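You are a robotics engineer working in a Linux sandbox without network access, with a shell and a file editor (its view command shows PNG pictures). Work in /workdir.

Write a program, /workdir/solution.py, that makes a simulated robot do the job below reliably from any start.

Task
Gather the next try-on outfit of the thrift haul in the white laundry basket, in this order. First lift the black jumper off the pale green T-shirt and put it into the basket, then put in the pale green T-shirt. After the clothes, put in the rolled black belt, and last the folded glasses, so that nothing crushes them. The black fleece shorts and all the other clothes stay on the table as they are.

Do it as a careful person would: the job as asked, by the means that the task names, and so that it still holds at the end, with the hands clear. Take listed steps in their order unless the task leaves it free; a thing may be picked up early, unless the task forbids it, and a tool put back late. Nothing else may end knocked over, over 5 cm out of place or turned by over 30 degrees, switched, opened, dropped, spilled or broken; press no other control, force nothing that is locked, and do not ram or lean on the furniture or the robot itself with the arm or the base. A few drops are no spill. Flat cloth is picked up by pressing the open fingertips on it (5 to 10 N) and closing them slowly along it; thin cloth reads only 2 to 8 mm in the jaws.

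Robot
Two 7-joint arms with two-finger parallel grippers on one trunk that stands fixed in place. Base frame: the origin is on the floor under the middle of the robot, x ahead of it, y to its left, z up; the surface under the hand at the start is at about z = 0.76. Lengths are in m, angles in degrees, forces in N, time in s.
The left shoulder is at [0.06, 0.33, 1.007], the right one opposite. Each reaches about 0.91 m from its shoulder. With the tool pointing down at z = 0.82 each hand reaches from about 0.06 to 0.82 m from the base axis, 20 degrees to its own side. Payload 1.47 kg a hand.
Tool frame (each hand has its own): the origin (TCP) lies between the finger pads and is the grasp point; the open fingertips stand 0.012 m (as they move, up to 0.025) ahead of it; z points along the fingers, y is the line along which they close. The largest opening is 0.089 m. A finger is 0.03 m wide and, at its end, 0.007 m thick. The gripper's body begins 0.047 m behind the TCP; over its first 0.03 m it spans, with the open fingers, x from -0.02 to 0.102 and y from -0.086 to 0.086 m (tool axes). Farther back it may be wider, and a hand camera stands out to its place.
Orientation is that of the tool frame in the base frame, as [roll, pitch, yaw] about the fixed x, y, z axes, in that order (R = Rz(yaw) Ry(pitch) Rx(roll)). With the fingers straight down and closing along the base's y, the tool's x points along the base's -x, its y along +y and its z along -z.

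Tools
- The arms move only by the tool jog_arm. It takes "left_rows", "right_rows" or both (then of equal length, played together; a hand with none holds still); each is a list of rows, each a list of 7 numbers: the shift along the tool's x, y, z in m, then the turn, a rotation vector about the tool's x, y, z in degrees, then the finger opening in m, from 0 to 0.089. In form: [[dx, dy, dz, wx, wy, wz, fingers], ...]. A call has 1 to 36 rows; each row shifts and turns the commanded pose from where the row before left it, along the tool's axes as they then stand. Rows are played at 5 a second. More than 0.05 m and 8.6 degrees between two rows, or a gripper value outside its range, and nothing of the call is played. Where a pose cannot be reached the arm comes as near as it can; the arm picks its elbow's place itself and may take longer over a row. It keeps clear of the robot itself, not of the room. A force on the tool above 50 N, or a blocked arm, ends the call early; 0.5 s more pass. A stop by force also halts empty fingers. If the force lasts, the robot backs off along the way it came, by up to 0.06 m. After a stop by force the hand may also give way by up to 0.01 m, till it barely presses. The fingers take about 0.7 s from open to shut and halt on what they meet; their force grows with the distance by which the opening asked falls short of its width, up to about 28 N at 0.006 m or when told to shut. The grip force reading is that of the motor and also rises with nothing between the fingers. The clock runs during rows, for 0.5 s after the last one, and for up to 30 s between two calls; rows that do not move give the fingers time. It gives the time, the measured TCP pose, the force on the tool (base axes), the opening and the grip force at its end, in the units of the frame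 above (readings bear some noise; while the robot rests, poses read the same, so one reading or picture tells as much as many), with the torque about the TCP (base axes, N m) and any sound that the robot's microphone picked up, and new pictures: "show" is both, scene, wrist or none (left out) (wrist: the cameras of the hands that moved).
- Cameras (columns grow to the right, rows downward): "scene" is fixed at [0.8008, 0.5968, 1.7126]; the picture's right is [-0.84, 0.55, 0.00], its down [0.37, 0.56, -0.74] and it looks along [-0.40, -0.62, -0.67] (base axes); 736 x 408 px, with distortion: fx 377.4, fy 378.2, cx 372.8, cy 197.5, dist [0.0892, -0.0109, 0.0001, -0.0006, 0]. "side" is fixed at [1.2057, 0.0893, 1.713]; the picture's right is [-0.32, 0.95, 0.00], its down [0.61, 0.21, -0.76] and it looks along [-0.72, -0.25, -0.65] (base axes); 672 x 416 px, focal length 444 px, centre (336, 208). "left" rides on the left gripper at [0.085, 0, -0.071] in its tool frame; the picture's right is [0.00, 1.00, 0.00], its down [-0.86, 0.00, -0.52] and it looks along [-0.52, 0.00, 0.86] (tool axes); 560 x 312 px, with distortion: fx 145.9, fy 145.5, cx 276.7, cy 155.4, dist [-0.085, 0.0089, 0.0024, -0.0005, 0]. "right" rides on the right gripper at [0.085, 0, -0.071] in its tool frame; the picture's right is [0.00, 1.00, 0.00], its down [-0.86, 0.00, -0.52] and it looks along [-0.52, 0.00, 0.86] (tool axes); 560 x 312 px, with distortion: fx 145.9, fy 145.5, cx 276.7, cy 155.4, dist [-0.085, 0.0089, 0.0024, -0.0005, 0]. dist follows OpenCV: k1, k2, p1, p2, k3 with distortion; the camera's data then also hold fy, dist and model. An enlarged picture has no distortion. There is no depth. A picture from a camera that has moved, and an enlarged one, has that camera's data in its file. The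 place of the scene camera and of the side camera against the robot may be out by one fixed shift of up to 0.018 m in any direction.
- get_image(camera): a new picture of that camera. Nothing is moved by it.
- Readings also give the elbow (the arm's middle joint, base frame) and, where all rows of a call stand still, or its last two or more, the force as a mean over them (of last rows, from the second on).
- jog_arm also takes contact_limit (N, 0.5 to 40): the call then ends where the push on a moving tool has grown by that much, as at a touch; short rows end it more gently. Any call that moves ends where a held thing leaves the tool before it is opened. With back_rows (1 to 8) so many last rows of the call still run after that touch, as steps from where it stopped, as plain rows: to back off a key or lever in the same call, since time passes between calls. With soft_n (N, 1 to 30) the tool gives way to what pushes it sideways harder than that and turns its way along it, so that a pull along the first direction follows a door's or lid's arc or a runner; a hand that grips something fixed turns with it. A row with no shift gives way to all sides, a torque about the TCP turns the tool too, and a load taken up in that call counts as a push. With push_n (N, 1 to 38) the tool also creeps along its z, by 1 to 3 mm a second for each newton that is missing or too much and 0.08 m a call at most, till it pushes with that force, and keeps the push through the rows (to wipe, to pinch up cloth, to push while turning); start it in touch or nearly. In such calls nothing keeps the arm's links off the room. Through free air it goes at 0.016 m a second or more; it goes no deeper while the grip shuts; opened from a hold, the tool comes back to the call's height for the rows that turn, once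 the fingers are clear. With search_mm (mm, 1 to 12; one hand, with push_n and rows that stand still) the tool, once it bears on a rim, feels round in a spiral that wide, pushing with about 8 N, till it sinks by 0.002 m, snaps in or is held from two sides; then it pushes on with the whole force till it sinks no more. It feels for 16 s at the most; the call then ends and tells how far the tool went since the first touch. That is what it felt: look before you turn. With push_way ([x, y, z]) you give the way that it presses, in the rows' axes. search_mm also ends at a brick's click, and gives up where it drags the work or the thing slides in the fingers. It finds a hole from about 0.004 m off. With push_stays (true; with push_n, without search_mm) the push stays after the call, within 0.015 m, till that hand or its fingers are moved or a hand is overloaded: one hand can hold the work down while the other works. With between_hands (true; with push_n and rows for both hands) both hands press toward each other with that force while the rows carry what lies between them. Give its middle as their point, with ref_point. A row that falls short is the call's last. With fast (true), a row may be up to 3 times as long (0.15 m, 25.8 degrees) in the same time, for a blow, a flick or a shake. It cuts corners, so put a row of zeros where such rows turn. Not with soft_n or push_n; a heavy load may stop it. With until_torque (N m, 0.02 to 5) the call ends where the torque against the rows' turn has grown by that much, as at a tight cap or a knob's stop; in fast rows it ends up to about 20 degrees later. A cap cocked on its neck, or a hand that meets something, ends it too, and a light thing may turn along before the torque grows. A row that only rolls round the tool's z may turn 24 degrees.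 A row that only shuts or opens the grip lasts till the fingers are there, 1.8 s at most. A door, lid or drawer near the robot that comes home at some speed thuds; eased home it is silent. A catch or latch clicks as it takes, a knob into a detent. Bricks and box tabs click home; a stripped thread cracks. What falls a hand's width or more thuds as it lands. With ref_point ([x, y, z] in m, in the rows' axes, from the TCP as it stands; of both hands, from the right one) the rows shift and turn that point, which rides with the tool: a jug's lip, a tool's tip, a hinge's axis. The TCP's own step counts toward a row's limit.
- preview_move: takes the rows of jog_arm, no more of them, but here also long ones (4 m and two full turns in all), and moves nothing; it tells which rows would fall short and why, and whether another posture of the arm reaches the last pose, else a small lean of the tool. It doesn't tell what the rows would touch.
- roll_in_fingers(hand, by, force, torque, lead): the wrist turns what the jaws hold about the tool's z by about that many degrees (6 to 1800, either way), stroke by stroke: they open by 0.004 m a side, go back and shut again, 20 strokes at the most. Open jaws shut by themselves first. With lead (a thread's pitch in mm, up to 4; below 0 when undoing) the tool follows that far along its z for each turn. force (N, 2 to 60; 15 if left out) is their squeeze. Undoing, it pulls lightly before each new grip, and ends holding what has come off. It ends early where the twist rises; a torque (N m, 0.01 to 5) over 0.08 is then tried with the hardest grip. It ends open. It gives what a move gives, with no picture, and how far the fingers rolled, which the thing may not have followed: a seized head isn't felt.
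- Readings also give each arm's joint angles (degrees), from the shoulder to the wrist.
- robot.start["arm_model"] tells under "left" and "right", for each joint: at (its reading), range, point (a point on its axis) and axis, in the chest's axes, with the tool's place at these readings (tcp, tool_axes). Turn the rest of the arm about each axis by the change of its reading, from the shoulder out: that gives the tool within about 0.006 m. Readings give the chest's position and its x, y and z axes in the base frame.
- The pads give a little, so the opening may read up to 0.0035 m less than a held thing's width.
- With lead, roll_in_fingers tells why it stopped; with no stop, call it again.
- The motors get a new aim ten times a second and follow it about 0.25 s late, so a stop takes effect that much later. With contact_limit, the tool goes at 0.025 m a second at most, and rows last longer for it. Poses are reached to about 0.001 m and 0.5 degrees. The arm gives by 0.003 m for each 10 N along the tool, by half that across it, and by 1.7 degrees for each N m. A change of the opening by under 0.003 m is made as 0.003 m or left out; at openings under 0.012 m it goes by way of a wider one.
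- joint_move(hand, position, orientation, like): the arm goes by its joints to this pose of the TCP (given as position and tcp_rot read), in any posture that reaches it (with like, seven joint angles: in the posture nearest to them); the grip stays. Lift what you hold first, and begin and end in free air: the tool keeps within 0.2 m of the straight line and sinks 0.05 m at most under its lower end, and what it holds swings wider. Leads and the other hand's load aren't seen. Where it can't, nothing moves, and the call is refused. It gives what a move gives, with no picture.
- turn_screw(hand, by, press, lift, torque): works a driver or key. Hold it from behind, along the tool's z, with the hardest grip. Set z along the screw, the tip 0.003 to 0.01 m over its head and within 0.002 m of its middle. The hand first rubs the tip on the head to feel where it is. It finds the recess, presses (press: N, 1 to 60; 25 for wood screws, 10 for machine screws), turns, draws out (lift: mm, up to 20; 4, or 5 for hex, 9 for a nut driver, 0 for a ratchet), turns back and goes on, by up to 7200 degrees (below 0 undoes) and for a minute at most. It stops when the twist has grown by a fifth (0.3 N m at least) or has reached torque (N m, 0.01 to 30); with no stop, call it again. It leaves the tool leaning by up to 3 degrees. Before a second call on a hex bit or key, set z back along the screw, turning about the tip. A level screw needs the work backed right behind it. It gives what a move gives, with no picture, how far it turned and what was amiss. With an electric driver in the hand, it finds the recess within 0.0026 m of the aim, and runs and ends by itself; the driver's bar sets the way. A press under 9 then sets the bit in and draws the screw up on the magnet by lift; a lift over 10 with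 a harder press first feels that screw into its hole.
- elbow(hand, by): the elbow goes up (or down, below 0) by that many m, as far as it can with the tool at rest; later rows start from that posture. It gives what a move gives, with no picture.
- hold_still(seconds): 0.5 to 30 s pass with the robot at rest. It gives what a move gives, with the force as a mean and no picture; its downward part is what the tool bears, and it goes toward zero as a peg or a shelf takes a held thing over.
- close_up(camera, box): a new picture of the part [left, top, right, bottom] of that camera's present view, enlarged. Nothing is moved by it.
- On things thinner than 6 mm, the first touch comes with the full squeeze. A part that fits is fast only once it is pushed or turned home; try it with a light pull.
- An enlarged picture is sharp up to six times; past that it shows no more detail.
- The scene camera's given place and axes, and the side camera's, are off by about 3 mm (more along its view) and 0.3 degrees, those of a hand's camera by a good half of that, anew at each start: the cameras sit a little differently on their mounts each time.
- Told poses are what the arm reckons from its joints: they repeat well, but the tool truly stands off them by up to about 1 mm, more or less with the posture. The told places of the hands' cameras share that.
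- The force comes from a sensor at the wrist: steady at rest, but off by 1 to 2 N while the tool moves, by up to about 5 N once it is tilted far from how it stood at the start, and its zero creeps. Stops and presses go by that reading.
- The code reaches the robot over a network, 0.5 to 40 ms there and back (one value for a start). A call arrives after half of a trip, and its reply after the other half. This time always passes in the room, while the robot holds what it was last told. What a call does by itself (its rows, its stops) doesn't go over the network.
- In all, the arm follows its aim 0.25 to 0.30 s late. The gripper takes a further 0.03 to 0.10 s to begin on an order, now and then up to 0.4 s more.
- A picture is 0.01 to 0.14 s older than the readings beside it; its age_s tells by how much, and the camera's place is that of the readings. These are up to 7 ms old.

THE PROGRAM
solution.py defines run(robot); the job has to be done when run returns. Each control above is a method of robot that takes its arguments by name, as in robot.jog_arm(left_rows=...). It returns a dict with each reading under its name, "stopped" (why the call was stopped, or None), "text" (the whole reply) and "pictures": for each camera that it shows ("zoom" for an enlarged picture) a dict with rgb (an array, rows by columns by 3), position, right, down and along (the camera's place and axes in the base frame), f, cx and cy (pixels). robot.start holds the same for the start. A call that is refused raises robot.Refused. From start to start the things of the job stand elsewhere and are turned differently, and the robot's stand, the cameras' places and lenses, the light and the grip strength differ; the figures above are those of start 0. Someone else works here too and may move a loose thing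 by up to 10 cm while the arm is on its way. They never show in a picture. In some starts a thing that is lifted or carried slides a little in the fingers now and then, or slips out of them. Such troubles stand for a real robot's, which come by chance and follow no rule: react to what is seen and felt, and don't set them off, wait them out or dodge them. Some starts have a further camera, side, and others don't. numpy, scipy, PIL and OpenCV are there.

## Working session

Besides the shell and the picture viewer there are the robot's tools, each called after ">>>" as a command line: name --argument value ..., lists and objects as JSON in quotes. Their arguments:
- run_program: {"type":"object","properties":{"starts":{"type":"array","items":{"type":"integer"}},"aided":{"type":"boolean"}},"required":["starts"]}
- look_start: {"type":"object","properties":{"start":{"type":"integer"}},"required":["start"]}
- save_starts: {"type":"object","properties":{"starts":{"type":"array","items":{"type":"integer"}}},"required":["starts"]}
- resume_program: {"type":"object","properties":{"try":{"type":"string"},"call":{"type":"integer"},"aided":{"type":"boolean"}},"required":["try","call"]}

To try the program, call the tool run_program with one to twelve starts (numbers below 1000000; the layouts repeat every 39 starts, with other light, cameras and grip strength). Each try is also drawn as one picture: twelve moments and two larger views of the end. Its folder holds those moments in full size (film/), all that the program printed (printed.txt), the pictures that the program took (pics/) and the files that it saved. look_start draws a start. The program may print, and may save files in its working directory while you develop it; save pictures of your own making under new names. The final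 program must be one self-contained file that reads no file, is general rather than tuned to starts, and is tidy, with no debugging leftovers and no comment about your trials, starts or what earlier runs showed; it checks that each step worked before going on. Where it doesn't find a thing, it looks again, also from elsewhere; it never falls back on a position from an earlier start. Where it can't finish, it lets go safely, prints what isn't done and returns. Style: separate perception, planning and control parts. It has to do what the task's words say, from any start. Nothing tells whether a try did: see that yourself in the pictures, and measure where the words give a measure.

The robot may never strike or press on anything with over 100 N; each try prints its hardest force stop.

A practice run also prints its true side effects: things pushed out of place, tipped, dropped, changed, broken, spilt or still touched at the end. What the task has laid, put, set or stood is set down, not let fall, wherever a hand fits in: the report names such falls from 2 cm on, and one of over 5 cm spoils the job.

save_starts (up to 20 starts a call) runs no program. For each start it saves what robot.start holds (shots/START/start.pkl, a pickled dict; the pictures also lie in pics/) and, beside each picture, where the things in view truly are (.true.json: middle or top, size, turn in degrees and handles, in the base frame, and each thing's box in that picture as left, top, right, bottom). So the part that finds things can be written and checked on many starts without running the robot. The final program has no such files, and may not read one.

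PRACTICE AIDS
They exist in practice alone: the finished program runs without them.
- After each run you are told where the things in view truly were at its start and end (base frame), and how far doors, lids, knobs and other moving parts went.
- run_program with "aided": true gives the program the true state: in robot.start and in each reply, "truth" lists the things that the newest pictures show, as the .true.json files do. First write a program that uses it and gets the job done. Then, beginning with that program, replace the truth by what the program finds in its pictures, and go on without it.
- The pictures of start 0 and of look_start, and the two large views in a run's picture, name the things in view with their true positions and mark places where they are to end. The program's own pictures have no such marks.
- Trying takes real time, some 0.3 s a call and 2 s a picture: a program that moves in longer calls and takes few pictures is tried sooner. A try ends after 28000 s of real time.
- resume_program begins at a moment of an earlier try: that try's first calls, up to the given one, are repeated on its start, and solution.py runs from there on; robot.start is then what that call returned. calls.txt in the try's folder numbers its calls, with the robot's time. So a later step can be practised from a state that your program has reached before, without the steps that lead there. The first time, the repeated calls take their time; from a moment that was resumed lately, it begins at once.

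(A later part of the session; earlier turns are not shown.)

```bash
cd /workdir && cat src/50_plan.py src/60_control.py
```

```text
# ---------------------------------------------------------------------------
# Planning
# ---------------------------------------------------------------------------

HOVER_Z = Basket.RIM_Z + 0.11      # a hand with a small thing in it passes over the rim here
GRASP_Z = TABLE_Z + 0.029          # shut fingertips then stand just clear of the table
MAX_ROLL = 150.0
REST_JOINTS = {                    # an idle arm waits on its own side, with the basket in its camera
    "left": np.array([-25.0, -15.0, -29.0, 68.0, 15.0, 129.0, -17.0]),
    "right": np.array([0.0, -19.0, -63.0, 55.0, 2.0, 121.0, -36.0]),
}


@dataclass
class Grasp:
    """One way to take a small thing; the load's spheres are given in the base frame."""

    point: np.ndarray
    closing: float
    widths: tuple                # what the jaws may read once they hold it
    load: list
    cost: float = 0.0
    lead_in: np.ndarray = None   # for a close fit: the fingers come down this far off, then slide on


@dataclass
class Plan:
    """Which hand takes a thing where, and where it lets go of it."""

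    hand: str
    take: Stance
    put: Stance
    cost: float
    entry: Stance = None
    grasp: Grasp = None
    kind: str = "basket"         # or "relay" and "drag", after which the thing is still on the table


def shortfall(value, wanted, unit):
    """A cost that grows with the square of how far a value stays under the wanted one."""
    return (np.maximum(wanted - value, 0) / unit) ** 2


def cheapest(plans):
    return min((plan for plan in plans if plan), key=lambda plan: plan.cost, default=None)


def grasps_of_belt(belt):
    """The roll only just fits the jaws, best across the line of its buckle; they come down on its narrower back."""
    if belt.top > BELT_TOP + 0.02:
        return grasps_across(belt, 0.085, belt.top - 0.013)
    load = [(at_height(belt.xy + along * heading(belt.angle), TABLE_Z + 0.02), radius)
            for along, radius in ((0.0, 0.045), (0.062, 0.022))]
    grasps = []
    for askew, cost in ((0.0, 0.0), (-4.0, 0.4), (4.0, 0.4), (-10.0, 2.5), (10.0, 2.5), (-26.0, 3.0), (26.0, 3.0)):
        back = -heading(belt.angle + askew)
        grasps.append(Grasp(at_height(belt.xy + 0.003 * back, TABLE_Z + 0.021), belt.angle + askew + 90.0,
                            (0.074, 0.1), load, cost, at_height(0.039 * back, 0.0)))
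    return grasps


def slide_onto_roll(width):
    """How far the jaws have to slide to the roll's middle, once their edges have met it at that opening."""
    return np.sqrt(max(0.044 ** 2 - (width / 2) ** 2, 0.0)) + 0.012


def grasps_of_glasses(glasses):
    return grasps_across(glasses, 0.07, GRASP_Z)


def grasps_across(thing, half_length, z):
    """A long thing, or a roll on its edge, is taken across its middle."""
    middle = at_height(thing.xy, (TABLE_Z + thing.top) / 2)
    load = [(middle + along * (half_length - 0.02) * at_height(heading(thing.angle), 0.0), 0.028)
            for along in (-1, 0, 1)]
    return [Grasp(at_height(thing.xy, z), thing.angle + 90.0 + askew, (0.015, 0.07), load, (askew / 8) ** 2)
            for askew in (0.0, -12.0, 12.0)]


class Planner:
    """Chooses the hand and its stances so that every link keeps clear of the basket."""

    MARGIN = 0.015

    def __init__(self, models, basket=None):
        self.models = models
        self.basket = basket
        self.contents = None
        self.leave_room = False    # whether another small thing is still to come

    def joint_clearance(self, hand, joints, load=()):
        """Least gap to the basket for rows of joint angles; the load's spheres are in the tool frame."""
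        model = self.models[hand]
        gaps = np.full(len(joints), -1.0)
        valid = ~np.isnan(joints).any(axis=1)
        if valid.any():
            gap = (self.basket.gap(model.spheres(joints[valid])) - model.sphere_radius).min(axis=1)
            if len(load):
                tcp, tool = model.forward(joints[valid])
                for centre, radius in load:
                    gap = np.minimum(gap, self.basket.gap(tcp + tool @ centre) - radius)
            gaps[valid] = gap
        return gaps

    def clearance(self, hand, points, leans, rolls, load=()):
        return self.joint_clearance(hand, self.models[hand].upright_joints(points, leans, rolls).reshape(-1, 7), load)

    def way_clearance(self, hand, first, last, load=()):
        return self.clearance(hand, *self.models[hand].sweep(first, last, step=0.02), load).min()

    def column_clearance(self, hand, points, leans, rolls, load=()):
        """Least gap while the hand comes straight down to each of the points from above the rim."""
        model = self.models[hand]
        points = np.atleast_2d(points)
        leans, rolls = np.broadcast_to(leans, len(points)), np.broadcast_to(rolls, len(points))
        gaps = self.clearance(hand, points, leans, rolls, load)
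        for z in np.arange(points[:, 2].min() + 0.04, HOVER_Z, 0.04):
            live = gaps > 0
            above = at_height(points[live], np.maximum(z, points[live, 2]))
            gaps[live] = np.minimum(gaps[live], self.clearance(hand, above, model.fitting_lean(above, leans[live]),
                                                               rolls[live], load))
        return gaps

    def basket_spots(self):
        """Places within the basket, and how far each is from its mouth's edge."""
        spots = self.basket.to_base(np.mgrid[-0.18:0.181:0.015, -0.075:0.076:0.015].reshape(2, -1).T)
        return spots, -self.basket.outside(spots, Basket.MOUTH)

    def place_for_clothes(self):
        """The clothes go to one end, and leave bare the floor where the upright right hand gets down best."""
        points = at_height(self.basket_spots()[0], Basket.FLOOR_Z + 0.03)
        along, leans = self.basket.to_local(points)[:, 0], self.models["right"].fitting_lean(points).clip(-8, 8)
        roomy = np.any([self.column_clearance("right", points, leans, roll) > 0.025 for roll in range(-90, 91, 45)], axis=0)

        def cost(side):
            from_left = distance(self.basket.to_base([0.085 * side, 0.0]), self.models["left"].shoulder)
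            return shortfall(roomy[side * along < -0.1].mean(), 0.4, 0.2) + from_left / 0.2

        return self.basket.to_base([0.085 * min((-1, 1), key=cost), 0.0])

    def viewpoint(self, hand, target, z):
        """A stance at height z from which the hand's camera looks as steeply as it can at the target."""
        model = self.models[hand]
        angle, far, _ = model.polar(target)
        out, lean = (axis.ravel() for axis in np.meshgrid(np.arange(0.22, 0.72, 0.01), np.arange(0.0, 80.0, 2.0)))
        points = model.place(np.full_like(out, angle), out, z)
        s, c = np.sin(np.radians(lean)), np.cos(np.radians(lean))
        slant = np.degrees(np.arctan2(far - out + 0.071 * s - 0.085 * c, z + 0.071 * c + 0.085 * s - target[2]))
        cost = (slant / 15) ** 2 + ((slant - lean + 12) / 4) ** 2 + (lean / 60) ** 2
        cost[np.abs(model.fitting_lean(points, lean) - lean) > 0.01] = np.inf
        best = np.argmin(cost)
        return Stance(points[best], lean[best], 0.0)

    def garment(self, pinches, hang):
        """The cheapest plan that pinches a garment, lifts it over the rim and lowers it into the basket."""
        plans = []
        for hand in HANDS:
            take, laying = self._pinch(hand, pinches), self.laying(hand, hang)
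            if take and laying:
                plans.append(Plan(hand, take[0], laying[1], take[1] + laying[2], entry=laying[0]))
        return cheapest(plans)

    def _pinch(self, hand, pinches):
        model, options = self.models[hand], []
        for pinch in pinches:
            least = float(model.fitting_lean(pinch.point))
            wished = wrapped(model.roll_for(pinch.point, pinch.closing), 180.0)
            for lean, roll in itertools.product((least, least + 8), (wished, 0.0, -45.0, 45.0, 90.0, -90.0)):
                uneven = abs(lean * np.sin(np.radians(roll)))
                askew = abs(wrapped(roll - wished, 180.0))
                if abs(lean) < 36 and uneven < 4 and askew <= pinch.leeway:
                    options.append((*pinch.point, lean, roll, pinch.cost + (lean / 16) ** 2 + (askew / 70) ** 2))
        if not options:
            return None
        options = np.array(options)
        points, leans, rolls, cost = options[:, :3], options[:, 3], options[:, 4], options[:, 5]
        gaps = self.column_clearance(hand, at_height(points, np.where(points[:, 2] > Basket.RIM_Z, HOVER_Z, points[:, 2])),
                                     leans, rolls)
        cost = np.where(gaps > self.MARGIN, cost + shortfall(gaps, 0.04, 0.025), np.inf)
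        best = np.argmin(cost)
        return (Stance(points[best], leans[best], rolls[best]), cost[best]) if np.isfinite(cost[best]) else None

    def laying(self, hand, hang):
        """The high stance over the basket, the low one within it, and their cost, for a garment that long."""
        model = self.models[hand]
        spots, depth = self.basket_spots()
        astray = np.linalg.norm(spots - self.place_for_clothes(), axis=1)
        wanted = Basket.RIM_Z + hang
        tops = np.minimum(model.ceiling(at_height(spots, 0.0)), wanted + 0.06)
        entry_cost = shortfall(tops, wanted, 0.05) + shortfall(depth, 0.16, 0.05) + (astray / 0.2) ** 2
        first = np.argmin(entry_cost)
        if tops[first] < wanted - 0.15:
            return None
        entry = model.stance(at_height(spots[first], tops[first]))
        points = at_height(spots, Basket.FLOOR_Z + 0.09)
        leans = model.fitting_lean(points)
        options = []
        for roll in (0.0, -45.0, 45.0):
            gaps = self.column_clearance(hand, points, leans, roll)
            cost = (shortfall(depth, 0.17, 0.04) + (astray / 0.1) ** 2 + (leans / 30) ** 2 + (roll / 120) ** 2
                    + shortfall(gaps, 0.035, 0.02))
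            options += [(cost[i], Stance(points[i], leans[i], roll)) for i in np.flatnonzero(gaps > self.MARGIN)]
        if not options:
            return None
        cost, put = min(options, key=lambda option: option[0])
        return entry, put, entry_cost[first] + cost

    def small_thing(self, thing, grasps, free_table, failed=(), detours=0):
        """The cheapest plan for a belt or glasses: into the basket, or else to a better place on the table."""
        takes = [(hand, *take) for hand in HANDS for take in self._takes(hand, grasps, failed)]
        best = cheapest(self.setting(*take) for take in takes)
        if best and best.cost < 4:
            return best
        relays = [self.relay(*take, free_table) for take in takes if take[0] == "left" or not best]
        detour = cheapest(relays + [self._drag(hand, thing, free_table) for hand in HANDS])
        if detour:
            detour.cost += 4 * detours
        return cheapest([best, detour])

    def _takes(self, hand, grasps, failed):
        """The best stance for each of the two ways round that the jaws can stand, with its grasp and its cost."""
        model, takes = self.models[hand], []
        for flip in (0.0, 180.0):
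            options = []
            for grasp, wish in itertools.product(grasps, (0.0, 10.0, 20.0, 30.0)):
                lean = float(model.fitting_lean(grasp.point, wish))
                roll = model.roll_for(grasp.point, grasp.closing + flip)
                uneven = abs(lean * np.sin(np.radians(roll))) / (8.0 if grasp.lead_in is None else 2.5)
                if abs(roll) < MAX_ROLL and abs(lean) < 31 and uneven < 1:
                    start = grasp.point if grasp.lead_in is None else grasp.point + grasp.lead_in
                    gap = self.column_clearance(hand, [grasp.point, start], lean, roll).min()
                    repeats = sum(plan.hand == hand and abs(plan.take.roll - roll) < 8
                                  and distance(plan.take.point, grasp.point) < 0.03 for plan in failed)
                    cost = grasp.cost + (lean / 10) ** 2 + 4 * uneven ** 2 + (roll / 200) ** 2 + 2 * repeats
                    if gap > self.MARGIN:
                        options.append((Stance(grasp.point, lean, roll), grasp, cost + shortfall(gap, 0.04, 0.02)))
            takes += sorted(options, key=lambda option: option[2])[:1]
        return takes

    def follow(self, plan, old, new, turn):
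        """Fits a plan to a thing that lies a little otherwise: at new instead of old, and turned."""
        def carried(point):
            return at_height(new, 0.0) + turn_z(turn) @ (point - at_height(old, 0.0))

        model, take, grasp = self.models[plan.hand], plan.take, plan.grasp
        if grasp is None:
            plan.take = Stance(take.point + at_height(new - old, 0.0), take.lean, take.roll)
            return
        plan.grasp = Grasp(carried(grasp.point), grasp.closing + turn, grasp.widths,
                           [(carried(centre), radius) for centre, radius in grasp.load], grasp.cost,
                           None if grasp.lead_in is None else turn_z(turn) @ grasp.lead_in)
        roll = take.roll + wrapped(model.roll_for(plan.grasp.point, plan.grasp.closing) - take.roll, 180.0)
        plan.take = model.stance(plan.grasp.point, take.lean, roll)

    def load_in_tool(self, hand, take, grasp):
        tool = self.models[hand].orientation(take.point, take.lean, take.roll)
        return [(tool.T @ (centre - take.point), radius) for centre, radius in grasp.load]

    def backing_in_tool(self, hand, take, grasp):
        """The shift that frees the open jaws from a thing that fits them closely."""
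        if grasp.lead_in is None:
            return np.zeros(3)
        return 0.5 * self.models[hand].orientation(take.point, take.lean, take.roll).T @ grasp.lead_in

    def setting(self, hand, take, grasp, take_cost):
        """The plan that sets a held thing down in the basket: level, and on bare floor as far as there is room."""
        model = self.models[hand]
        load = self.load_in_tool(hand, take, grasp)
        backing = self.backing_in_tool(hand, take, grasp)
        spots = at_height(self.basket_spots()[0], Basket.FLOOR_Z + take.point[2] - TABLE_Z)
        plans = []
        for roll in np.append(np.arange(-140.0, 141.0, 20.0), take.roll):
            leans = model.fitting_lean(spots, take.lean)
            tilts = np.abs(leans * np.exp(1j * np.radians(roll)) - take.lean * np.exp(1j * np.radians(take.roll)))
            usable = (tilts < 15) & (self.clearance(hand, spots, leans, roll, load) > self.MARGIN)
            if not usable.any():
                continue
            points, leans, tilts = spots[usable], leans[usable], tilts[usable]
            tools = model.forward(model.upright_joints(points, leans, roll))[1]
            gaps = self.column_clearance(hand, points, leans, roll, load)
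            if backing.any():
                gaps = np.minimum(gaps, self.column_clearance(hand, points + tools @ backing, leans, roll))
            cost = (take_cost + (tilts / 8) ** 2 + ((roll - take.roll) / 400) ** 2 + shortfall(gaps, 0.035, 0.014)
                    + self._crowding([(self.basket.to_local(points + tools @ centre), radius) for centre, radius in load]))
            i = np.argmin(np.where(gaps > self.MARGIN, cost, np.inf))
            if gaps[i] > self.MARGIN:
                plans.append(Plan(hand, take, Stance(points[i], leans[i], roll), cost[i], grasp=grasp))
        return cheapest(plans)

    def _crowding(self, footprint):
        """The cost of lying on what is in the basket already, and of taking the room that a later thing needs."""
        overlap = np.max([self.contents.depth(centres) + radius for centres, radius in footprint], axis=0)
        cost = 6 * np.clip(overlap / 0.1, 0, 1) ** 2
        if not self.leave_room:
            return cost + 15 * np.clip(overlap + 0.03, 0, 0.06)
        corners = np.array(list(itertools.product((-0.15, 0.15), (-0.04, 0.04))))
        corners = corners[self.contents.depth(corners) < self.contents.depth(corners).min() + 0.03]
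        room = np.min([np.linalg.norm(centres[:, None] - corners, axis=-1) - radius for centres, radius in footprint], axis=0)
        return cost + shortfall(room.max(axis=1), 0.08, 0.055)

    def lifting_place(self, hand, lifted, put, load, free_table):
        """A stance over free table from which the way into the basket is short; the hand gets to it low down."""
        model = self.models[hand]
        starts, end = np.column_stack(model.polar(at_height(free_table, 0.0))), np.array(model.polar(put.point))
        ways = model.place(*np.moveaxis(np.linspace(starts, end, 40), -1, 0))[..., :2]
        exposed = self.basket.outside(ways[1:], Basket.MOUTH) > -0.07
        costs = ((np.linalg.norm(np.diff(ways, axis=0), axis=-1) * exposed).sum(axis=0)
                 + shortfall(self.basket.outside(free_table, Basket.RIM), 0.15, 0.1))
        for xy in free_table[np.argsort(costs)[:240:3]]:
            stance = model.stance(at_height(xy, lifted.point[2]), lifted.lean, lifted.roll)
            if (abs(stance.lean - lifted.lean) < 8
                    and self.column_clearance(hand, stance.point, stance.lean, stance.roll, load)[0] > 0.03
                    and self.way_clearance(hand, lifted, stance, load) > self.MARGIN):
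                return stance
        return None

    def relay(self, hand, take, grasp, take_cost, free_table):
        """The plan that sets a thing on a free part of the table, turned so that the other hand takes it well."""
        if not len(free_table):
            return None
        giver, taker = self.models[hand], self.models[OTHER[hand]]
        points = at_height(free_table, GRASP_Z)
        leans, taker_leans = giver.fitting_lean(points, take.lean), taker.fitting_lean(points)
        rolls = np.array([wrapped(giver.roll_for(p, taker.polar(p)[0] + 90.0), 180.0) for p in points])
        tilt = np.abs(leans * np.exp(1j * np.radians(rolls)) - take.lean * np.exp(1j * np.radians(take.roll)))
        gaps = np.minimum(self.column_clearance(hand, points, leans, rolls, self.load_in_tool(hand, take, grasp)),
                          self.column_clearance(OTHER[hand], points, taker_leans, 0.0))
        cost = (take_cost + 4 + (tilt / 8) ** 2 + (taker_leans / 8) ** 2 + shortfall(gaps, 0.06, 0.03)
                + shortfall(-taker.polar(points)[1], -0.6, 0.15))
        cost[(gaps < self.MARGIN + 0.005) | (tilt > 15) | (np.abs(taker_leans) > 15)] = np.inf
        i = np.argmin(cost)
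        if not np.isfinite(cost[i]):
            return None
        return Plan(hand, take, Stance(points[i], leans[i], rolls[i]), cost[i], grasp=grasp, kind="relay")

    def _drag(self, hand, thing, free_table):
        """The plan that draws a thing out from under the basket's rim with the shut fingers on its top."""
        roomy = free_table[self.basket.outside(free_table, Basket.RIM) > 0.19]
        if not len(roomy) or self.basket.outside(thing.xy, Basket.RIM) > 0.16:
            return None
        way = min(roomy - thing.xy, key=np.linalg.norm)
        way *= min(1.0, 0.14 / np.linalg.norm(way))
        model, plans = self.models[hand], []
        for wish, roll, off in itertools.product((0.0, 10.0, 20.0, 30.0), np.arange(-135.0, 136.0, 45.0), (0.005, 0.02)):
            tip = at_height(thing.xy + off * way / np.linalg.norm(way), thing.top)
            lean = float(model.fitting_lean(tip, wish))
            start = tip - 0.025 * model.orientation(tip, lean, roll)[:, 2]
            end = model.stance(start + at_height(way, 0.0), lean, roll)
            gap = self.column_clearance(hand, [start, end.point], [lean, end.lean], roll).min()
            if gap > self.MARGIN and abs(end.lean - lean) < 5:
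                cost = 7 + (lean / 20) ** 2 + (roll / 200) ** 2 + 20 * off + shortfall(gap, 0.04, 0.02)
                plans.append(Plan(hand, Stance(start, lean, roll), end, cost, kind="drag"))
        return cheapest(plans)


# ---------------------------------------------------------------------------
# Control
# ---------------------------------------------------------------------------

class Trouble(Exception):
    """A step did not work; the job looks again and tries anew."""


class Slipped(Trouble):
    """What the hand held is no longer in it."""


class Rig:
    """The link to the robot: its newest readings and its cameras."""

    def __init__(self, robot):
        self.robot = robot
        self.reading = robot.start
        self.models = {hand: ArmModel(hand, robot.start) for hand in HANDS}
        self.cameras = [name for name in (*HANDS, "scene", "side") if name in robot.start["pictures"]]

    def act(self, tool, **arguments):
        self.reading = getattr(self.robot, tool)(**arguments)
        return self.reading["stopped"]

    def read(self, hand, name):
        return np.array(self.reading[f"{hand}_{name}"])

    def tool(self, hand):
        return Rotation.from_euler("xyz", self.read(hand, "tcp_rot"), degrees=True).as_matrix()

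    def _view(self, camera, picture):
        view = View(picture, on_hand=camera in HANDS)
        for hand, model in self.models.items():
            shown = model.sphere_link < (5 if hand == camera else 7)
            view.hide_spheres(model.spheres(self.read(hand, "joint angles"))[0][shown], model.sphere_radius[shown] + 0.008)
            if hand == camera:
                view.hide_gripper(self.read(hand, "position"), self.tool(hand), float(self.read(hand, "opening")))
        return view

    def first_views(self):
        return {camera: self._view(camera, self.robot.start["pictures"][camera]) for camera in self.cameras}

    def view(self, camera):
        return self._view(camera, self.robot.get_image(camera=camera)["pictures"][camera])

    def all_views(self):
        return {camera: self.view(camera) for camera in self.cameras}

    def sharp_views(self, camera, centre, radius, strips):
        """A whole picture, then enlarged strips that cover a circle on the table."""
        whole = self.view(camera)
        circle = at_height(np.asarray(centre) + radius * heading(np.arange(0, 360, 15)), TABLE_Z + 0.02)
        pixels = np.clip(whole.project(circle)[0], 0, whole.size)
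        (left, top), (right, bottom) = pixels.min(axis=0), pixels.max(axis=0)
        height = max((bottom - top) / strips + 4, 0.8 * (right - left) * whole.size[1] / whole.size[0], 56)
        size = np.minimum(height * whole.size / whole.size[1], whole.size)
        views = [whole]
        for row in top + (bottom - top) * (np.arange(strips) + 0.5) / strips:
            corner = np.clip(np.array([(left + right) / 2, row]) - size / 2, 0, whole.size - size)
            reply = self.robot.close_up(camera=camera, box=[int(edge) for edge in (*corner, *(corner + size))])
            views.append(self._view(camera, reply["pictures"]["zoom"]))
        return views


class Arm:
    """Moves one arm through stances and works its gripper."""

    def __init__(self, rig, hand):
        self.rig, self.model, self.hand = rig, rig.models[hand], hand
        self.opening = WIDE_OPEN
        self.empty_below = None       # while holding: the width under which the jaws count as empty
        self.stance = None
        self._note_stance()

    @property
    def point(self):
        return self.rig.read(self.hand, "position")

    @property
    def tool(self):
        return self.rig.tool(self.hand)

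    @property
    def joints(self):
        return self.rig.read(self.hand, "joint angles")

    @property
    def width(self):
        return float(self.rig.read(self.hand, "opening"))

    @property
    def holding(self):
        return self.empty_below is not None

    def _play(self, rows, **options):
        """Plays rows; tells why they were stopped, if they were."""
        stopped = None
        for part in np.array_split(np.asarray(rows, float), -(-len(rows) // 36)):
            stopped = self.rig.act("jog_arm", **{f"{self.hand}_rows": part.tolist()}, **options)
            if stopped:
                break
        return stopped

    def _rows(self, stance, step, turn):
        point, tool, rows = self.point, self.tool, []
        for aim, lean, roll in zip(*self.model.sweep(self.stance, stance, step, turn)):
            aim_tool = self.model.orientation(aim, lean, roll)
            rotation = Rotation.from_matrix(tool.T @ aim_tool).as_rotvec(degrees=True)
            parts = int(max(np.linalg.norm(aim - point) / 0.049, np.linalg.norm(rotation) / 8.5)) + 1
            shift = (aim - point) / parts
            for _ in range(parts):
                rows.append([*(tool.T @ shift), *(rotation / parts), self.opening])
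                tool = tool @ Rotation.from_rotvec(rotation / parts, degrees=True).as_matrix()
            point = aim
        return rows

    def _note_stance(self):
        """Takes the stance from the readings, after a move that did not end where it was aimed."""
        level = turn_z(-self.model.polar(self.point)[0]) @ self.tool
        lean = np.degrees(np.arctan2(level[0, 2], -level[2, 2]))
        closing = (turn_y(lean) @ level)[:, 1]
        roll = OWN_SIDE[self.hand] * (bearing(closing) - 90.0) - 180.0
        self.stance = Stance(self.point, float(lean), float(self.joints[6] + wrapped(roll - self.joints[6])))

    def _arrive(self, stance, stopped, may_touch=False):
        """Checks that the hand still holds what it held, and that it is where it was sent."""
        missed = np.linalg.norm(self.point - stance.point) > 0.025
        self.stance = stance
        if stopped or missed:
            if self.holding:
                self.rig.act("hold_still", seconds=0.8)
            self._note_stance()
        if self.holding and self.width < self.empty_below:
            self.empty_below = None
            raise Slipped(f"the {self.hand} hand is empty")
        if missed and not (stopped and may_touch):
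            raise Trouble(f"the {self.hand} hand did not get where it was sent ({stopped or 'it fell short'})")

    def glide(self, stance, step=0.04):
        """Goes to a stance on a way round the shoulder."""
        self._arrive(stance, self._play(self._rows(stance, step, 7.0)))

    def feel(self, stance, force):
        """Goes slowly toward a stance; tells whether it met that force on the way."""
        stopped = self._play(self._rows(stance, 0.005, 1.5), contact_limit=force)
        self._arrive(stance, stopped, may_touch=True)
        return bool(stopped)

    def at_height(self, z):
        return self.model.stance(at_height(self.stance.point, z), self.stance.lean, self.stance.roll)

    def rise(self, z, step=0.04):
        self.glide(self.at_height(z), step)

    def feel_down(self, z, force):
        return self.feel(self.at_height(z), force)

    def shift(self, offset, step=0.01):
        self.glide(self.model.stance(self.stance.point + offset, self.stance.lean, self.stance.roll), step)

    def draw(self, stance, force):
        """Goes along the table while pressing down with that force."""
        level = Stance(at_height(stance.point, self.point[2]), stance.lean, stance.roll)
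        rows = [[0.0] * 6 + [self.opening]] * 5 + self._rows(level, 0.006, 2.0)
        self._play(rows, push_n=force, push_way=(self.tool.T @ -UP).tolist())
        self._note_stance()

    def swing_to_joints(self, joints):
        """Goes by the joints through free air; tells whether the robot accepted that."""
        tcp, tool = self.model.forward(joints)
        try:
            stopped = self.rig.act("joint_move", hand=self.hand, position=tcp[0].tolist(), like=list(map(float, joints)),
                                   orientation=Rotation.from_matrix(tool[0]).as_euler("xyz", degrees=True).tolist())
        except self.rig.robot.Refused:
            return False
        self._note_stance()
        self._arrive(Stance(tcp[0], self.stance.lean, self.stance.roll), stopped)
        return True

    def swing(self, stance):
        """Goes by the joints to the elbow-up posture; the last stretch toward a straight elbow is glided."""
        bent = self.model.drawn_in(stance)
        joints = self.model.upright_joints(bent.point, bent.lean, bent.roll)
        if np.isnan(joints).any() or not self.swing_to_joints(joints):
            return False
        self.stance = bent
        if bent is not stance:
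            self.glide(stance)
        return True

    def straighten(self):
        """Brings the elbow back up where gliding has let it drift aside."""
        upright = self.model.upright_joints(self.stance.point, self.stance.lean, self.stance.roll)
        drift = np.linalg.norm(self.model.spheres(self.joints) - self.model.spheres(upright), axis=-1).max()
        if drift > 0.02 and not self.swing(self.stance):
            self.rig.act("elbow", hand=self.hand, by=0.2)

    def set_jaws(self, opening, rows=1):
        openings = np.linspace(min(self.width, WIDE_OPEN), opening, rows + 1)[1:].clip(0, WIDE_OPEN)
        self.opening, self.empty_below = opening, None
        self._play([[0.0] * 6 + [each] for each in openings])

    def grip(self, least, most):
        """Shuts the jaws on a thing and checks that they hold something of a fitting width."""
        self.set_jaws(0.0, rows=2)
        self._hold(least, most)

    def pinch_cloth(self, force):
        """Presses the open fingertips on cloth and draws them together along it."""
        openings = [WIDE_OPEN] * 4 + list(np.linspace(0.08, 0.0, 9)) + [0.0]
        self.opening = 0.0
        self._play([[0.0] * 6 + [each] for each in openings], push_n=force, push_way=(self.tool.T @ -UP).tolist())
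        self.stance = Stance(self.point, self.stance.lean, self.stance.roll)
        self._hold(0.0012, 0.06)

    def _hold(self, least, most):
        if not least < self.width < most:
            raise Trouble(f"the {self.hand} jaws shut to {self.width:.3f} m")
        self.empty_below = min(least, 0.008)
```

```bash
cd /workdir && cat src/70_job.py; cat dev/exp_edge.py dev/trace.py dev/spy.py
```

```text
# ---------------------------------------------------------------------------
# The job
# ---------------------------------------------------------------------------

@dataclass
class Garment:
    name: str
    colour: str
    find: object       # (view, basket) -> pinches
    hang: float        # how far it may hang under the fingers
    press: float


@dataclass
class Item:
    name: str
    find: object       # (views, centre, half, basket) -> sightings
    grasps: object     # sighting -> grasps
    settle: float      # the force with which it is set down
    is_last: bool = False


class Moved(Trouble):
    """A thing is no longer where the plan has it; a sighting tells where it is, if that was seen well."""

    def __init__(self, message, sighting=None):
        super().__init__(message)
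        self.sighting = sighting


class Missing(Moved):
    """A thing that was sighted from afar does not show from close by."""


class Hunt:
    """What the attempts at one small thing have shown so far."""

    def __init__(self):
        self.place = None          # where it was last
        self.sighting = None       # a sighting that makes a new search needless
        self.false_leads = []      # places that have come to nothing
        self.failed = []           # plans that have not worked
        self.detours = 0           # how often it has been brought to another place on the table
        self.may_be_in = False     # whether it has slipped close to the basket's mouth

    def doubts(self, thing):
        return sum(distance(thing.xy, lead) < 0.04 for lead in self.false_leads)


class Job:
    """Takes the four steps in their order; each looks, acts, checks, and tries anew where it failed."""

    ATTEMPTS = 16
    LOOK_ABOVE = 0.132
    LAST_LOOK_ABOVE = 0.037
    TABLE_PARTS = (("left", (0.42, 0.14)), ("right", (0.40, -0.05)), ("left", (0.36, 0.36)),
                   ("left", (0.66, 0.20)), ("right", (0.62, -0.30)), ("right", (0.34, -0.50)))

    def __init__(self, robot):
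        self.rig = Rig(robot)
        self.arms = {hand: Arm(self.rig, hand) for hand in HANDS}
        self.planner = Planner(self.rig.models)
        self.pile = Pile()
        self.first_views = self.rig.first_views()
        self.watch = None
        self.free_table = np.empty((0, 2))

    @property
    def basket(self):
        return self.planner.basket

    def run(self):
        """Does the steps in their order; gives the names of the things that are not in the basket."""
        steps = [(self.gather_garment, Garment("black jumper", "black", self.pile.jumper, 0.55, 9.0)),
                 (self.gather_garment, Garment("pale green T-shirt", "green", self.pile.t_shirt, 0.45, 8.0)),
                 (self.gather_item, Item("rolled belt", find_belts, grasps_of_belt, 5.0)),
                 (self.gather_item, Item("folded glasses", find_glasses, grasps_of_glasses, 3.0, is_last=True))]
        done = 0
        try:
            if self.locate_basket():
                while done < len(steps) and steps[done][0](steps[done][1]):
                    done += 1
        except (Trouble, self.rig.robot.Refused) as trouble:
            print(f"Had to stop: {trouble}")
        self.clear_hands()
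        return [thing.name for _, thing in steps[done:]]

    # -- travelling -----------------------------------------------------------

    def clear_rim(self, arm):
        if arm.point[2] < HOVER_Z - 0.01:
            arm.rise(HOVER_Z)

    def travel(self, arm, stance, load=()):
        """Rises over the rim, then goes over to a stance that is itself above the rim."""
        self.clear_rim(arm)
        goal = arm.model.upright_joints(stance.point, stance.lean, stance.roll)
        if np.abs(goal - arm.joints).max() < 1.5:
            return
        way = np.linspace(arm.joints, goal, 25)
        too_near = self.basket and self.planner.joint_clearance(arm.hand, way, load).min() < Planner.MARGIN
        if too_near or not arm.swing(stance):
            arm.glide(stance)
            arm.straighten()

    def hover(self, arm, stance, load=()):
        self.travel(arm, arm.model.stance(at_height(stance.point, HOVER_Z), stance.lean, stance.roll), load)

    def rest(self, hand):
        arm = self.arms[hand]
        self.clear_rim(arm)
        if np.abs(arm.joints - REST_JOINTS[hand]).max() > 8 and not arm.swing_to_joints(REST_JOINTS[hand]):
            arm.glide(arm.model.stance(arm.model.forward(REST_JOINTS[hand])[0][0], 20.0, 0.0))

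    def take_turn(self, hand):
        """Sends the other hand out of the way and gives the one whose turn it is."""
        self.rest(OTHER[hand])
        return self.arms[hand]

    def look_at(self, hand, xy, z=TABLE_Z, height=1.34):
        self.travel(self.take_turn(hand), self.planner.viewpoint(hand, at_height(xy, z), height))

    def let_go(self, arm, home=None):
        """Sets down what a hand still holds, where it came from if that can be reached, and lifts the open hand."""
        try:
            if arm.holding and home is not None and distance(arm.point, home.point) > 0.03:
                self.hover(arm, home)
        except Trouble:
            pass
        try:
            if arm.holding:
                arm.feel_down(TABLE_Z + 0.015, 4.0)
        except Trouble:
            pass
        arm.set_jaws(WIDE_OPEN, rows=2)
        self.clear_rim(arm)

    def clear_hands(self):
        for hand in sorted(HANDS, key=lambda each: self.arms[each].point[2]):
            try:
                if self.arms[hand].opening < WIDE_OPEN:
                    self.let_go(self.arms[hand])
                self.clear_rim(self.arms[hand])
            except (Trouble, self.rig.robot.Refused) as trouble:
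                print(f"The {hand} hand could not be taken clear: {trouble}")

    # -- the basket -----------------------------------------------------------

    def locate_basket(self):
        """Finds the basket, from other places if need be, and then takes its exact place from right above it."""
        views = self.first_views
        for hand, xy in (("right", (0.5, -0.35)), ("right", (0.5, -0.65)), ("left", (0.55, 0.1)), (None, None)):
            basket, fit = find_basket(list(views.values()), np.array([0.55, -0.2]), 0.6)
            if fit > 0.45:
                self.planner.basket = basket
                self.look_at("right", basket.centre, Basket.RIM_Z, 1.40)
                views = self.rig.all_views()
                basket, fit = find_basket([views["right"]], basket.centre, 0.15)
                if fit > 0.5:
                    self.planner.basket, self.watch = basket, BasketWatch(basket, views)
                    return True
            if hand:
                self.look_at(hand, xy, Basket.RIM_Z, 1.42)
                views = self.rig.all_views()
        return False

    def watch_basket(self):
        """Tells whether the basket has been moved, and takes note of its new place."""
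        for camera in self.watch.seen_as:
            basket = self.watch.place(camera, self.rig.view(camera), self.basket.centre)
            if basket:
                moved = distance(basket.centre, self.basket.centre) > 0.008 or abs(basket.yaw - self.basket.yaw) > 2.5
                if moved:
                    self.planner.basket = basket
                return moved
        return False

    # -- the clothes ----------------------------------------------------------

    def gather_garment(self, garment):
        pinches = garment.find(self.first_views["left"], self.basket) if self.pile.place is None else []
        for _ in range(self.ATTEMPTS):
            pinches = pinches or self.search_garment(garment)
            plan = self.planner.garment(pinches, garment.hang)
            if plan is None:
                return False
            arm, pinches = self.take_turn(plan.hand), []
            try:
                self.pinch_up(arm, plan, garment)
            except Trouble:
                self.let_go(arm)
                if plan.take.point[2] < Basket.RIM_Z:
                    continue
            try:
                if arm.holding:
                    self.lay_in_basket(arm, plan, garment)
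            except Trouble:
                self.let_go(arm, plan.take)
            inside, pinches = self.inspect_basket(plan.hand, garment)
            if inside and not pinches:
                return True
        return False

    def search_garment(self, garment):
        known = [] if self.pile.place is None else [("left", self.pile.place - [0.08, 0.0])]
        for hand, xy in known + list(self.TABLE_PARTS):
            self.look_at(hand, xy)
            pinches = garment.find(self.rig.view(hand), self.basket)
            if pinches:
                return pinches
        return []

    def pinch_up(self, arm, plan, garment):
        take = plan.take
        on_rim = take.point[2] > Basket.RIM_Z
        self.hover(arm, take)
        if not on_rim and not covers(self.rig.view(arm.hand), take.point, garment.colour):
            self.pile.forget_if_untouched()
            raise Moved(f"the {garment.name} is not under the hand")
        arm.glide(Stance(take.point + 0.06 * UP, take.lean, take.roll))
        if not arm.feel_down(Basket.RIM_Z - 0.01 if on_rim else TABLE_Z + 0.004, 3.0):
            raise Trouble("the fingertips felt nothing")
        self.pile.touched = True
        arm.pinch_cloth(5.0 if on_rim else garment.press)
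        arm.rise(arm.point[2] + 0.12, step=0.02)

    def lay_in_basket(self, arm, plan, garment):
        model, entry, put = arm.model, plan.entry, plan.put
        arm.rise(min(max(TABLE_Z + garment.hang + 0.05, arm.point[2]), model.ceiling(arm.point)), step=0.03)
        angle, out, _ = model.polar(arm.point)
        arm.glide(model.stance(model.place(angle, min(out, model.polar(entry.point)[1]), entry.point[2])), step=0.03)
        if garment.colour == "black" and self.pile.t_shirt_gone(self.rig.all_views().values(), self.basket):
            raise Trouble("the T-shirt has come up with the jumper")
        if self.watch_basket():
            entry, put = self.laying(arm, garment)
        arm.glide(entry, step=0.03)
        arm.glide(model.stance(at_height(put.point, HOVER_Z + 0.04), put.lean, put.roll), step=0.03)
        arm.straighten()
        if self.watch_basket():
            entry, put = self.laying(arm, garment)
            arm.glide(entry, step=0.03)
            arm.glide(model.stance(at_height(put.point, HOVER_Z + 0.04), put.lean, put.roll), step=0.03)
        arm.glide(model.stance(at_height(put.point, Basket.RIM_Z - 0.07), put.lean, put.roll), step=0.03)
        arm.feel(put, 4.0)
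        arm.set_jaws(WIDE_OPEN)
        self.clear_rim(arm)

    def laying(self, arm, garment):
        laying = self.planner.laying(arm.hand, garment.hang)
        if laying is None:
            raise Moved("the basket is out of this hand's reach")
        return laying[:2]

    def inspect_basket(self, hand, garment):
        """Whether a garment shows in the basket, and pinches on what of it lies over the rim."""
        self.look_at(hand, self.basket.centre, Basket.RIM_Z - 0.05, 1.38)
        self.watch_basket()
        area, over_rim = cloth_in_basket(self.rig.view(hand), self.basket, garment.colour)
        return area > 0.008, over_rim

    # -- the belt and the glasses ---------------------------------------------

    def gather_item(self, item):
        self.look_at("right", self.basket.centre, Basket.RIM_Z, 1.40)
        self.watch_basket()
        self.planner.contents = Contents(self.rig.view("right"), self.basket)
        self.planner.leave_room = not item.is_last
        hunt = Hunt()
        for _ in range(self.ATTEMPTS):
            thing = hunt.sighting or self.search_item(item, hunt)
            if thing is None and (hunt.may_be_in or not hunt.false_leads):
                return hunt.may_be_in
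            if thing is None:
                hunt.false_leads = []
            elif self.attempt_item(item, thing, hunt):
                return True
        return False

    def attempt_item(self, item, thing, hunt):
        """Takes a sighted thing into the basket, or to a better place on the table; tells whether it is in."""
        hunt.place, hunt.sighting, hunt.may_be_in = thing.xy, None, False
        plan = self.planner.small_thing(thing, item.grasps(thing), self.free_table, hunt.failed, hunt.detours)
        if plan is None:
            hunt.false_leads.append(thing.xy)
            return False
        arm = self.take_turn(plan.hand)
        try:
            self.home_in(arm, plan, item, thing)
            if plan.kind == "drag":
                self.drag(arm, plan)
            else:
                self.pick_up(arm, plan)
                plan = self.set_down(arm, plan, item)
        except Trouble as trouble:
            is_in = self.note_trouble(trouble, arm, plan, hunt)
            self.let_go(arm, plan.take)
            return is_in
        hunt.place = plan.put.point[:2]
        hunt.detours += plan.kind != "basket"
        return plan.kind == "basket"

    def note_trouble(self, trouble, arm, plan, hunt):
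        """Notes what a failed attempt means for the next; tells whether the thing was left within the basket."""
        beyond_mouth = np.inf if arm.holding else self.basket.outside(arm.point, Basket.MOUTH)
        hunt.may_be_in = beyond_mouth < 0.08
        if isinstance(trouble, Slipped) or hunt.may_be_in:
            hunt.place = arm.point[:2]
        if isinstance(trouble, Missing):
            hunt.false_leads.append(hunt.place)
        if isinstance(trouble, Moved):
            hunt.sighting = trouble.sighting
        if not isinstance(trouble, Slipped):
            hunt.failed.append(plan)
        return beyond_mouth < 0 and arm.point[2] < HOVER_Z - 0.03

    def search_item(self, item, hunt):
        """Looks where the thing was last, then at one part of the table after the other."""
        place = hunt.place
        known = [] if place is None else [(hand, place) for hand in (HANDS if place[1] > -0.1 else HANDS[::-1])]
        for hand, xy in known[:1] + list(self.TABLE_PARTS[:1]) + known[1:] + list(self.TABLE_PARTS[1:]):
            self.look_at(hand, xy)
            self.watch_basket()
            views = self.rig.sharp_views(hand, xy, 0.40, 2)
            thing = min(item.find(views, xy, 0.45, self.basket), key=hunt.doubts, default=None)
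            if thing and hunt.doubts(thing) < 2:
                self.free_table = free_places(views[0], np.vstack([self.pile.outline, thing.xy]), self.basket)
                return thing
        return None

    def home_in(self, arm, plan, item, thing):
        """Comes down over a thing in two stages, and fits the plan to where it lies."""
        self.hover(arm, plan.take)
        planned = thing.xy
        for above in [self.LOOK_ABOVE] + 3 * [self.LAST_LOOK_ABOVE]:
            high = above == self.LOOK_ABOVE
            aim = plan.take.point + (0.0 if plan.grasp is None or plan.grasp.lead_in is None else plan.grasp.lead_in)
            arm.glide(arm.model.stance(at_height(aim, thing.top + above), plan.take.lean, plan.take.roll), 0.03)
            views = self.rig.sharp_views(arm.hand, thing.xy, 0.12, 1) if high else [self.rig.view(arm.hand)]
            fresh = min(item.find(views, thing.xy, 0.22, self.basket), key=lambda each: distance(each.xy, thing.xy),
                        default=None)
            if fresh is None:
                raise (Missing if high else Moved)(f"the {item.name} is not under the hand")
            turn = wrapped(fresh.angle - thing.angle, thing.period) if high else 0.0
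            if distance(fresh.xy, planned) > 0.03 or abs(turn) > 30 or fresh.top != thing.top:
                trusted = high and distance(fresh.xy, planned) < 0.03
                raise Moved(f"the {item.name} lies otherwise than planned", fresh if trusted else None)
            settled = not high and distance(fresh.xy, thing.xy) < 0.004
            self.planner.follow(plan, thing.xy, fresh.xy, turn)
            thing = replace(fresh, angle=thing.angle + turn)
            if settled:
                return
        raise Moved(f"the {item.name} does not lie still")

    def drag(self, arm, plan):
        arm.set_jaws(0.02)
        if not arm.feel(Stance(plan.take.point - 0.02 * UP, plan.take.lean, plan.take.roll), 2.5):
            raise Trouble("the fingertips felt nothing")
        arm.draw(plan.put, 5.0)
        arm.rise(arm.point[2] + 0.05, step=0.015)
        self.let_go(arm)

    def pick_up(self, arm, plan):
        take, lead_in = plan.take, plan.grasp.lead_in
        first = take if lead_in is None else Stance(take.point + lead_in, take.lean, take.roll)
        arm.glide(Stance(at_height(first.point, arm.point[2]), take.lean, take.roll), step=0.01)
        if arm.feel(first, 3.0) and arm.point[2] > take.point[2] + 0.008:
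            raise Trouble("a finger came down on the thing")
        if lead_in is not None:
            arm.set_jaws(0.062, rows=4)
            slide = -lead_in / np.linalg.norm(lead_in) * slide_onto_roll(arm.width)
            arm.set_jaws(WIDE_OPEN)
            arm.shift(slide, step=0.006)
        arm.grip(*plan.grasp.widths)
        arm.rise(arm.point[2] + 0.07, step=0.015)

    def carry(self, arm, plan):
        """Brings a held thing over its place: low over the table as far as that goes, and high only over the rim."""
        load = self.planner.load_in_tool(arm.hand, plan.take, plan.grasp)
        put, is_low = plan.put, arm.point[2] < TABLE_Z + 0.12
        if plan.kind == "relay":
            above = Stance(at_height(put.point, plan.take.point[2] + 0.07), put.lean, put.roll)
            if not is_low or self.planner.way_clearance(arm.hand, arm.stance, above, load) < 2 * Planner.MARGIN:
                self.hover(arm, put, load)
            arm.glide(above, step=0.02)
            return
        if is_low and self.basket.outside(arm.point, Basket.MOUTH) > 0:
            beside = self.planner.lifting_place(arm.hand, arm.stance, put, load, self.free_table)
            if beside:
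                arm.glide(beside, step=0.02)
        self.hover(arm, put, load)

    def set_down(self, arm, plan, item):
        """Carries a thing over, beds it down and frees the fingers; gives the plan that it came to follow."""
        for _ in range(3):
            self.carry(arm, plan)
            if plan.kind == "basket" and self.watch_basket():
                plan = self.replan(plan)
                continue
            put = plan.put
            if plan.kind == "basket":
                arm.glide(arm.model.stance(at_height(put.point, Basket.RIM_Z + 0.02), put.lean, put.roll), step=0.03)
            if not arm.feel(Stance(at_height(put.point, TABLE_Z + 0.012), put.lean, put.roll), item.settle):
                raise Trouble("nothing took the weight")
            if plan.kind == "basket" and self.watch_basket():
                plan = self.replan(plan)
                continue
            self.release(arm, plan)
            return plan
        raise Moved("the basket does not stand still")

    def replan(self, plan):
        held = (plan.hand, plan.take, plan.grasp, 0.0)
        plan = self.planner.setting(*held) or self.planner.relay(*held, self.free_table)
        if plan is None:
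            raise Moved("the basket is out of this hand's reach")
        return plan

    def release(self, arm, plan):
        """Opens the jaws and draws them off the thing; a squeeze above it shows whether it has stayed behind."""
        low, held = arm.stance, arm.width
        backing = self.planner.backing_in_tool(arm.hand, plan.take, plan.grasp)
        for _ in range(3):
            arm.set_jaws(min(held + 0.03, WIDE_OPEN), rows=3)
            if backing.any():
                arm.shift(arm.tool @ backing + 0.004 * UP, step=0.006)
            arm.rise(arm.point[2] + 0.075, step=0.012)
            arm.set_jaws(held - 0.015)
            if arm.width < held - 0.008:
                arm.opening = WIDE_OPEN
                self.clear_rim(arm)
                return
            arm.feel(low, 4.0)
        raise Trouble("the thing does not leave the jaws")


def run(robot):
    left_out = Job(robot).run()
    print("Not in the basket: " + ", ".join(left_out) + "." if left_out else "All four things are in the basket.")


# ---- dev: first stands the belt on its edge somewhere, then does the normal job ----
_gi = Job.gather_item
def _tip(self, item, rng):
    hunt = Hunt(); thing = self.search_item(item, hunt)
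    if thing is None or thing.top > .82: return
    takes = self.planner._takes('left', item.grasps(thing), ())
    if not takes: return
    take, grasp, _ = min(takes, key=lambda t: t[2])
    plan = Plan('left', take, take, 0, grasp=grasp); arm = self.take_turn('left'); m = arm.model
    self.home_in(arm, plan, item, thing); self.pick_up(arm, plan)
    want = rng.choice([0.03, 0.05, 0.08, 0.12, 0.2]); opts = []
    for x in np.arange(.40, .70, .02):
        for y in np.arange(-.3, .3, .02):
            p = np.array([x, y, .845]); o = self.basket.outside(p, Basket.RIM)
            if o < 0.02 or np.linalg.norm(self.pile.outline - p[:2], axis=1).min() > .15 or x > self.pile.place[0] - .03: continue
            roll = rng.choice([-35., -20., 20., 35.])
            if not .52 < m.polar(p)[1] < .72: continue
            if self.planner.clearance('left', at_height(np.tile(p[:2], (6, 1)), np.linspace(.845, 1.14, 6)), 74., roll).min() > .012: opts.append((abs(o - want) + .02 * rng.random(), p, roll))
    if not opts: self.let_go(arm, plan.take); return
    _, p, roll = min(opts, key=lambda o: o[0]); st = Stance(p, 74., roll)
    self.clear_rim(arm); m.fitting_lean = lambda q, wish=0.: np.asarray(wish, float)
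    arm.glide(m.stance(at_height(p, HOVER_Z), 74., roll)); arm.straighten(); arm.glide(st, step=.03)
    arm.set_jaws(WIDE_OPEN, rows=3)
    a, out, _ = m.polar(p); arm.glide(m.stance(m.place(a, out - .07, .89), 74., roll), step=.015); self.clear_rim(arm)
    arm.glide(Stance(m.place(a, .5, 1.2), 20., 0.)); del m.fitting_lean
    self.rig.view('scene'); SPY[0].log('TIPPED', want, _tr('rolled belt'))
def _gather(self, item):
    if item.name == 'rolled belt':
        rng = np.random.default_rng(int(1e5 * abs(self.rig.robot.start['left_position'][0])))
        for k in range(3):
            try: _tip(self, item, rng)
            except Trouble as e: SPY[0].log('tip trouble', e); self.arms['left'].model.__dict__.pop('fitting_lean', None); self.let_go(self.arms['left'])
            if SPY[0].truth['rolled belt']['tilt'] > 30: break
        SPY[0].log('EXPERIMENT OVER')
    return _gi(self, item)
Job.gather_item = _gather
Job.ATTEMPTS = 6


# ---- dev tracing ----
import functools, time as _time
def _short(x):
    if isinstance(x, (float, np.floating)): return '%.3f' % x
    if isinstance(x, np.ndarray): return str(np.round(x, 3).tolist()) if x.size < 5 else 'arr%d' % len(x)
    if isinstance(x, Stance): return '(%s l%.0f r%.0f)' % (_short(x.point), x.lean, x.roll)
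    if isinstance(x, Plan): return 'Plan(%s %s %s->%s c%.1f)' % (x.hand, x.kind, _short(x.take), _short(x.put), x.cost)
    if isinstance(x, Sighting): return 'S(%s %.0f s%.2f%s)' % (_short(x.xy), x.angle, x.score, ' EDGE' * (x.top > .82))
    if isinstance(x, Basket): return 'B(%s %.1f)' % (_short(x.centre), x.yaw)
    if isinstance(x, Pinch): return 'P(%s %.0f)' % (_short(x.point), x.closing)
    if isinstance(x, (list, tuple)): return '[' + ' '.join(_short(y) for y in x[:3]) + (' ..%d' % len(x) if len(x) > 3 else '') + ']'
    return str(x)
SPY = []
def _traced(owner, name, after=None):
    f = owner[name] if isinstance(owner, dict) else getattr(owner, name)
    @functools.wraps(f)
    def g(*a, **k):
        try: r = f(*a, **k)
        except Trouble as e:
            SPY[0].log('!!', name, type(e).__name__, e); raise
        SPY[0].log(name, _short(r) if r is not None else '', after(*a) if after else ''); return r
    if isinstance(owner, dict): owner[name] = g
    else: setattr(owner, name, g)
def _arm(a, *r): return '%s %s w%.4f F%.1f t%.0f' % (a.hand[0], _short(a.point), a.width, a.rig.read(a.hand, 'wrist_force')[2], a.rig.reading['clock'])
def _tr(n):
    t = SPY[0].truth.get(n)
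    return '' if t is None else 'T(%s %s tilt %s)' % (t['centre'], t.get('yaw'), t.get('tilt'))
for _n in ('cloth_in_basket', 'covers', 'free_places'): _traced(globals(), _n)
_traced(globals(), 'find_belts', lambda *a: _tr('rolled belt')); _traced(globals(), 'find_glasses', lambda *a: _tr('folded glasses'))
for _n in ('jumper', 't_shirt', 't_shirt_gone'): _traced(Pile, _n)
for _n in ('garment', 'small_thing'): _traced(Planner, _n)
for _n in ('feel', 'grip', 'pinch_cloth', 'set_jaws', 'draw'): _traced(Arm, _n, _arm)
for _n in ('pinch_up', 'lay_in_basket', 'home_in', 'pick_up', 'drag', 'let_go'): _traced(Job, _n, lambda j, a, *r: _arm(a))
_traced(BasketWatch, 'place'); _traced(Job, 'locate_basket', lambda j: _short(j.basket) + _tr('laundry basket'))
_traced(Job, 'set_down', lambda j, a, p, it: _tr(it.name))
for _n in ('gather_garment', 'gather_item'): _traced(Job, _n, lambda j, it: it.name)
_run = run
def run(robot):
    SPY.append(Spy(robot)); _run(SPY[0])


import json
class Spy:
    """dev only: logs every call, with the truth where given"""
    def __init__(self, robot):
        self._r = robot; self.start = robot.start; self.Refused = robot.Refused; self.n = 0
        self.truth = {t['name']: t for t in robot.start.get('truth', [])}
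        self.f = open('calls.jsonl', 'w'); self.logf = open('log.txt', 'w')
    def log(self, *a): print(self.n, *a, file=self.logf, flush=True)
    def __getattr__(self, name):
        def call(**k):
            self.n += 1
            try: r = getattr(self._r, name)(**k)
            except self.Refused as e:
                self.log('REFUSED', name, str(e)[:200]); raise
            for t in r.get('truth', []): self.truth[t['name']] = t
            d = {a: b for a, b in r.items() if a not in ('pictures', 'text')}
            d.update(n=self.n, tool=name, args={a: b for a, b in k.items() if 'rows' not in a})
            print(json.dumps(d, default=lambda o: np.asarray(o).tolist()), file=self.f, flush=True)
            if r.get('stopped') and 'changed by as much' not in r['stopped']: self.log('STOPPED', r['stopped'])
            for a in r:
                if 'reach' in a or 'sound' in a or 'short' in a: self.log('NOTE', a, r[a])
            return r
        return call
```

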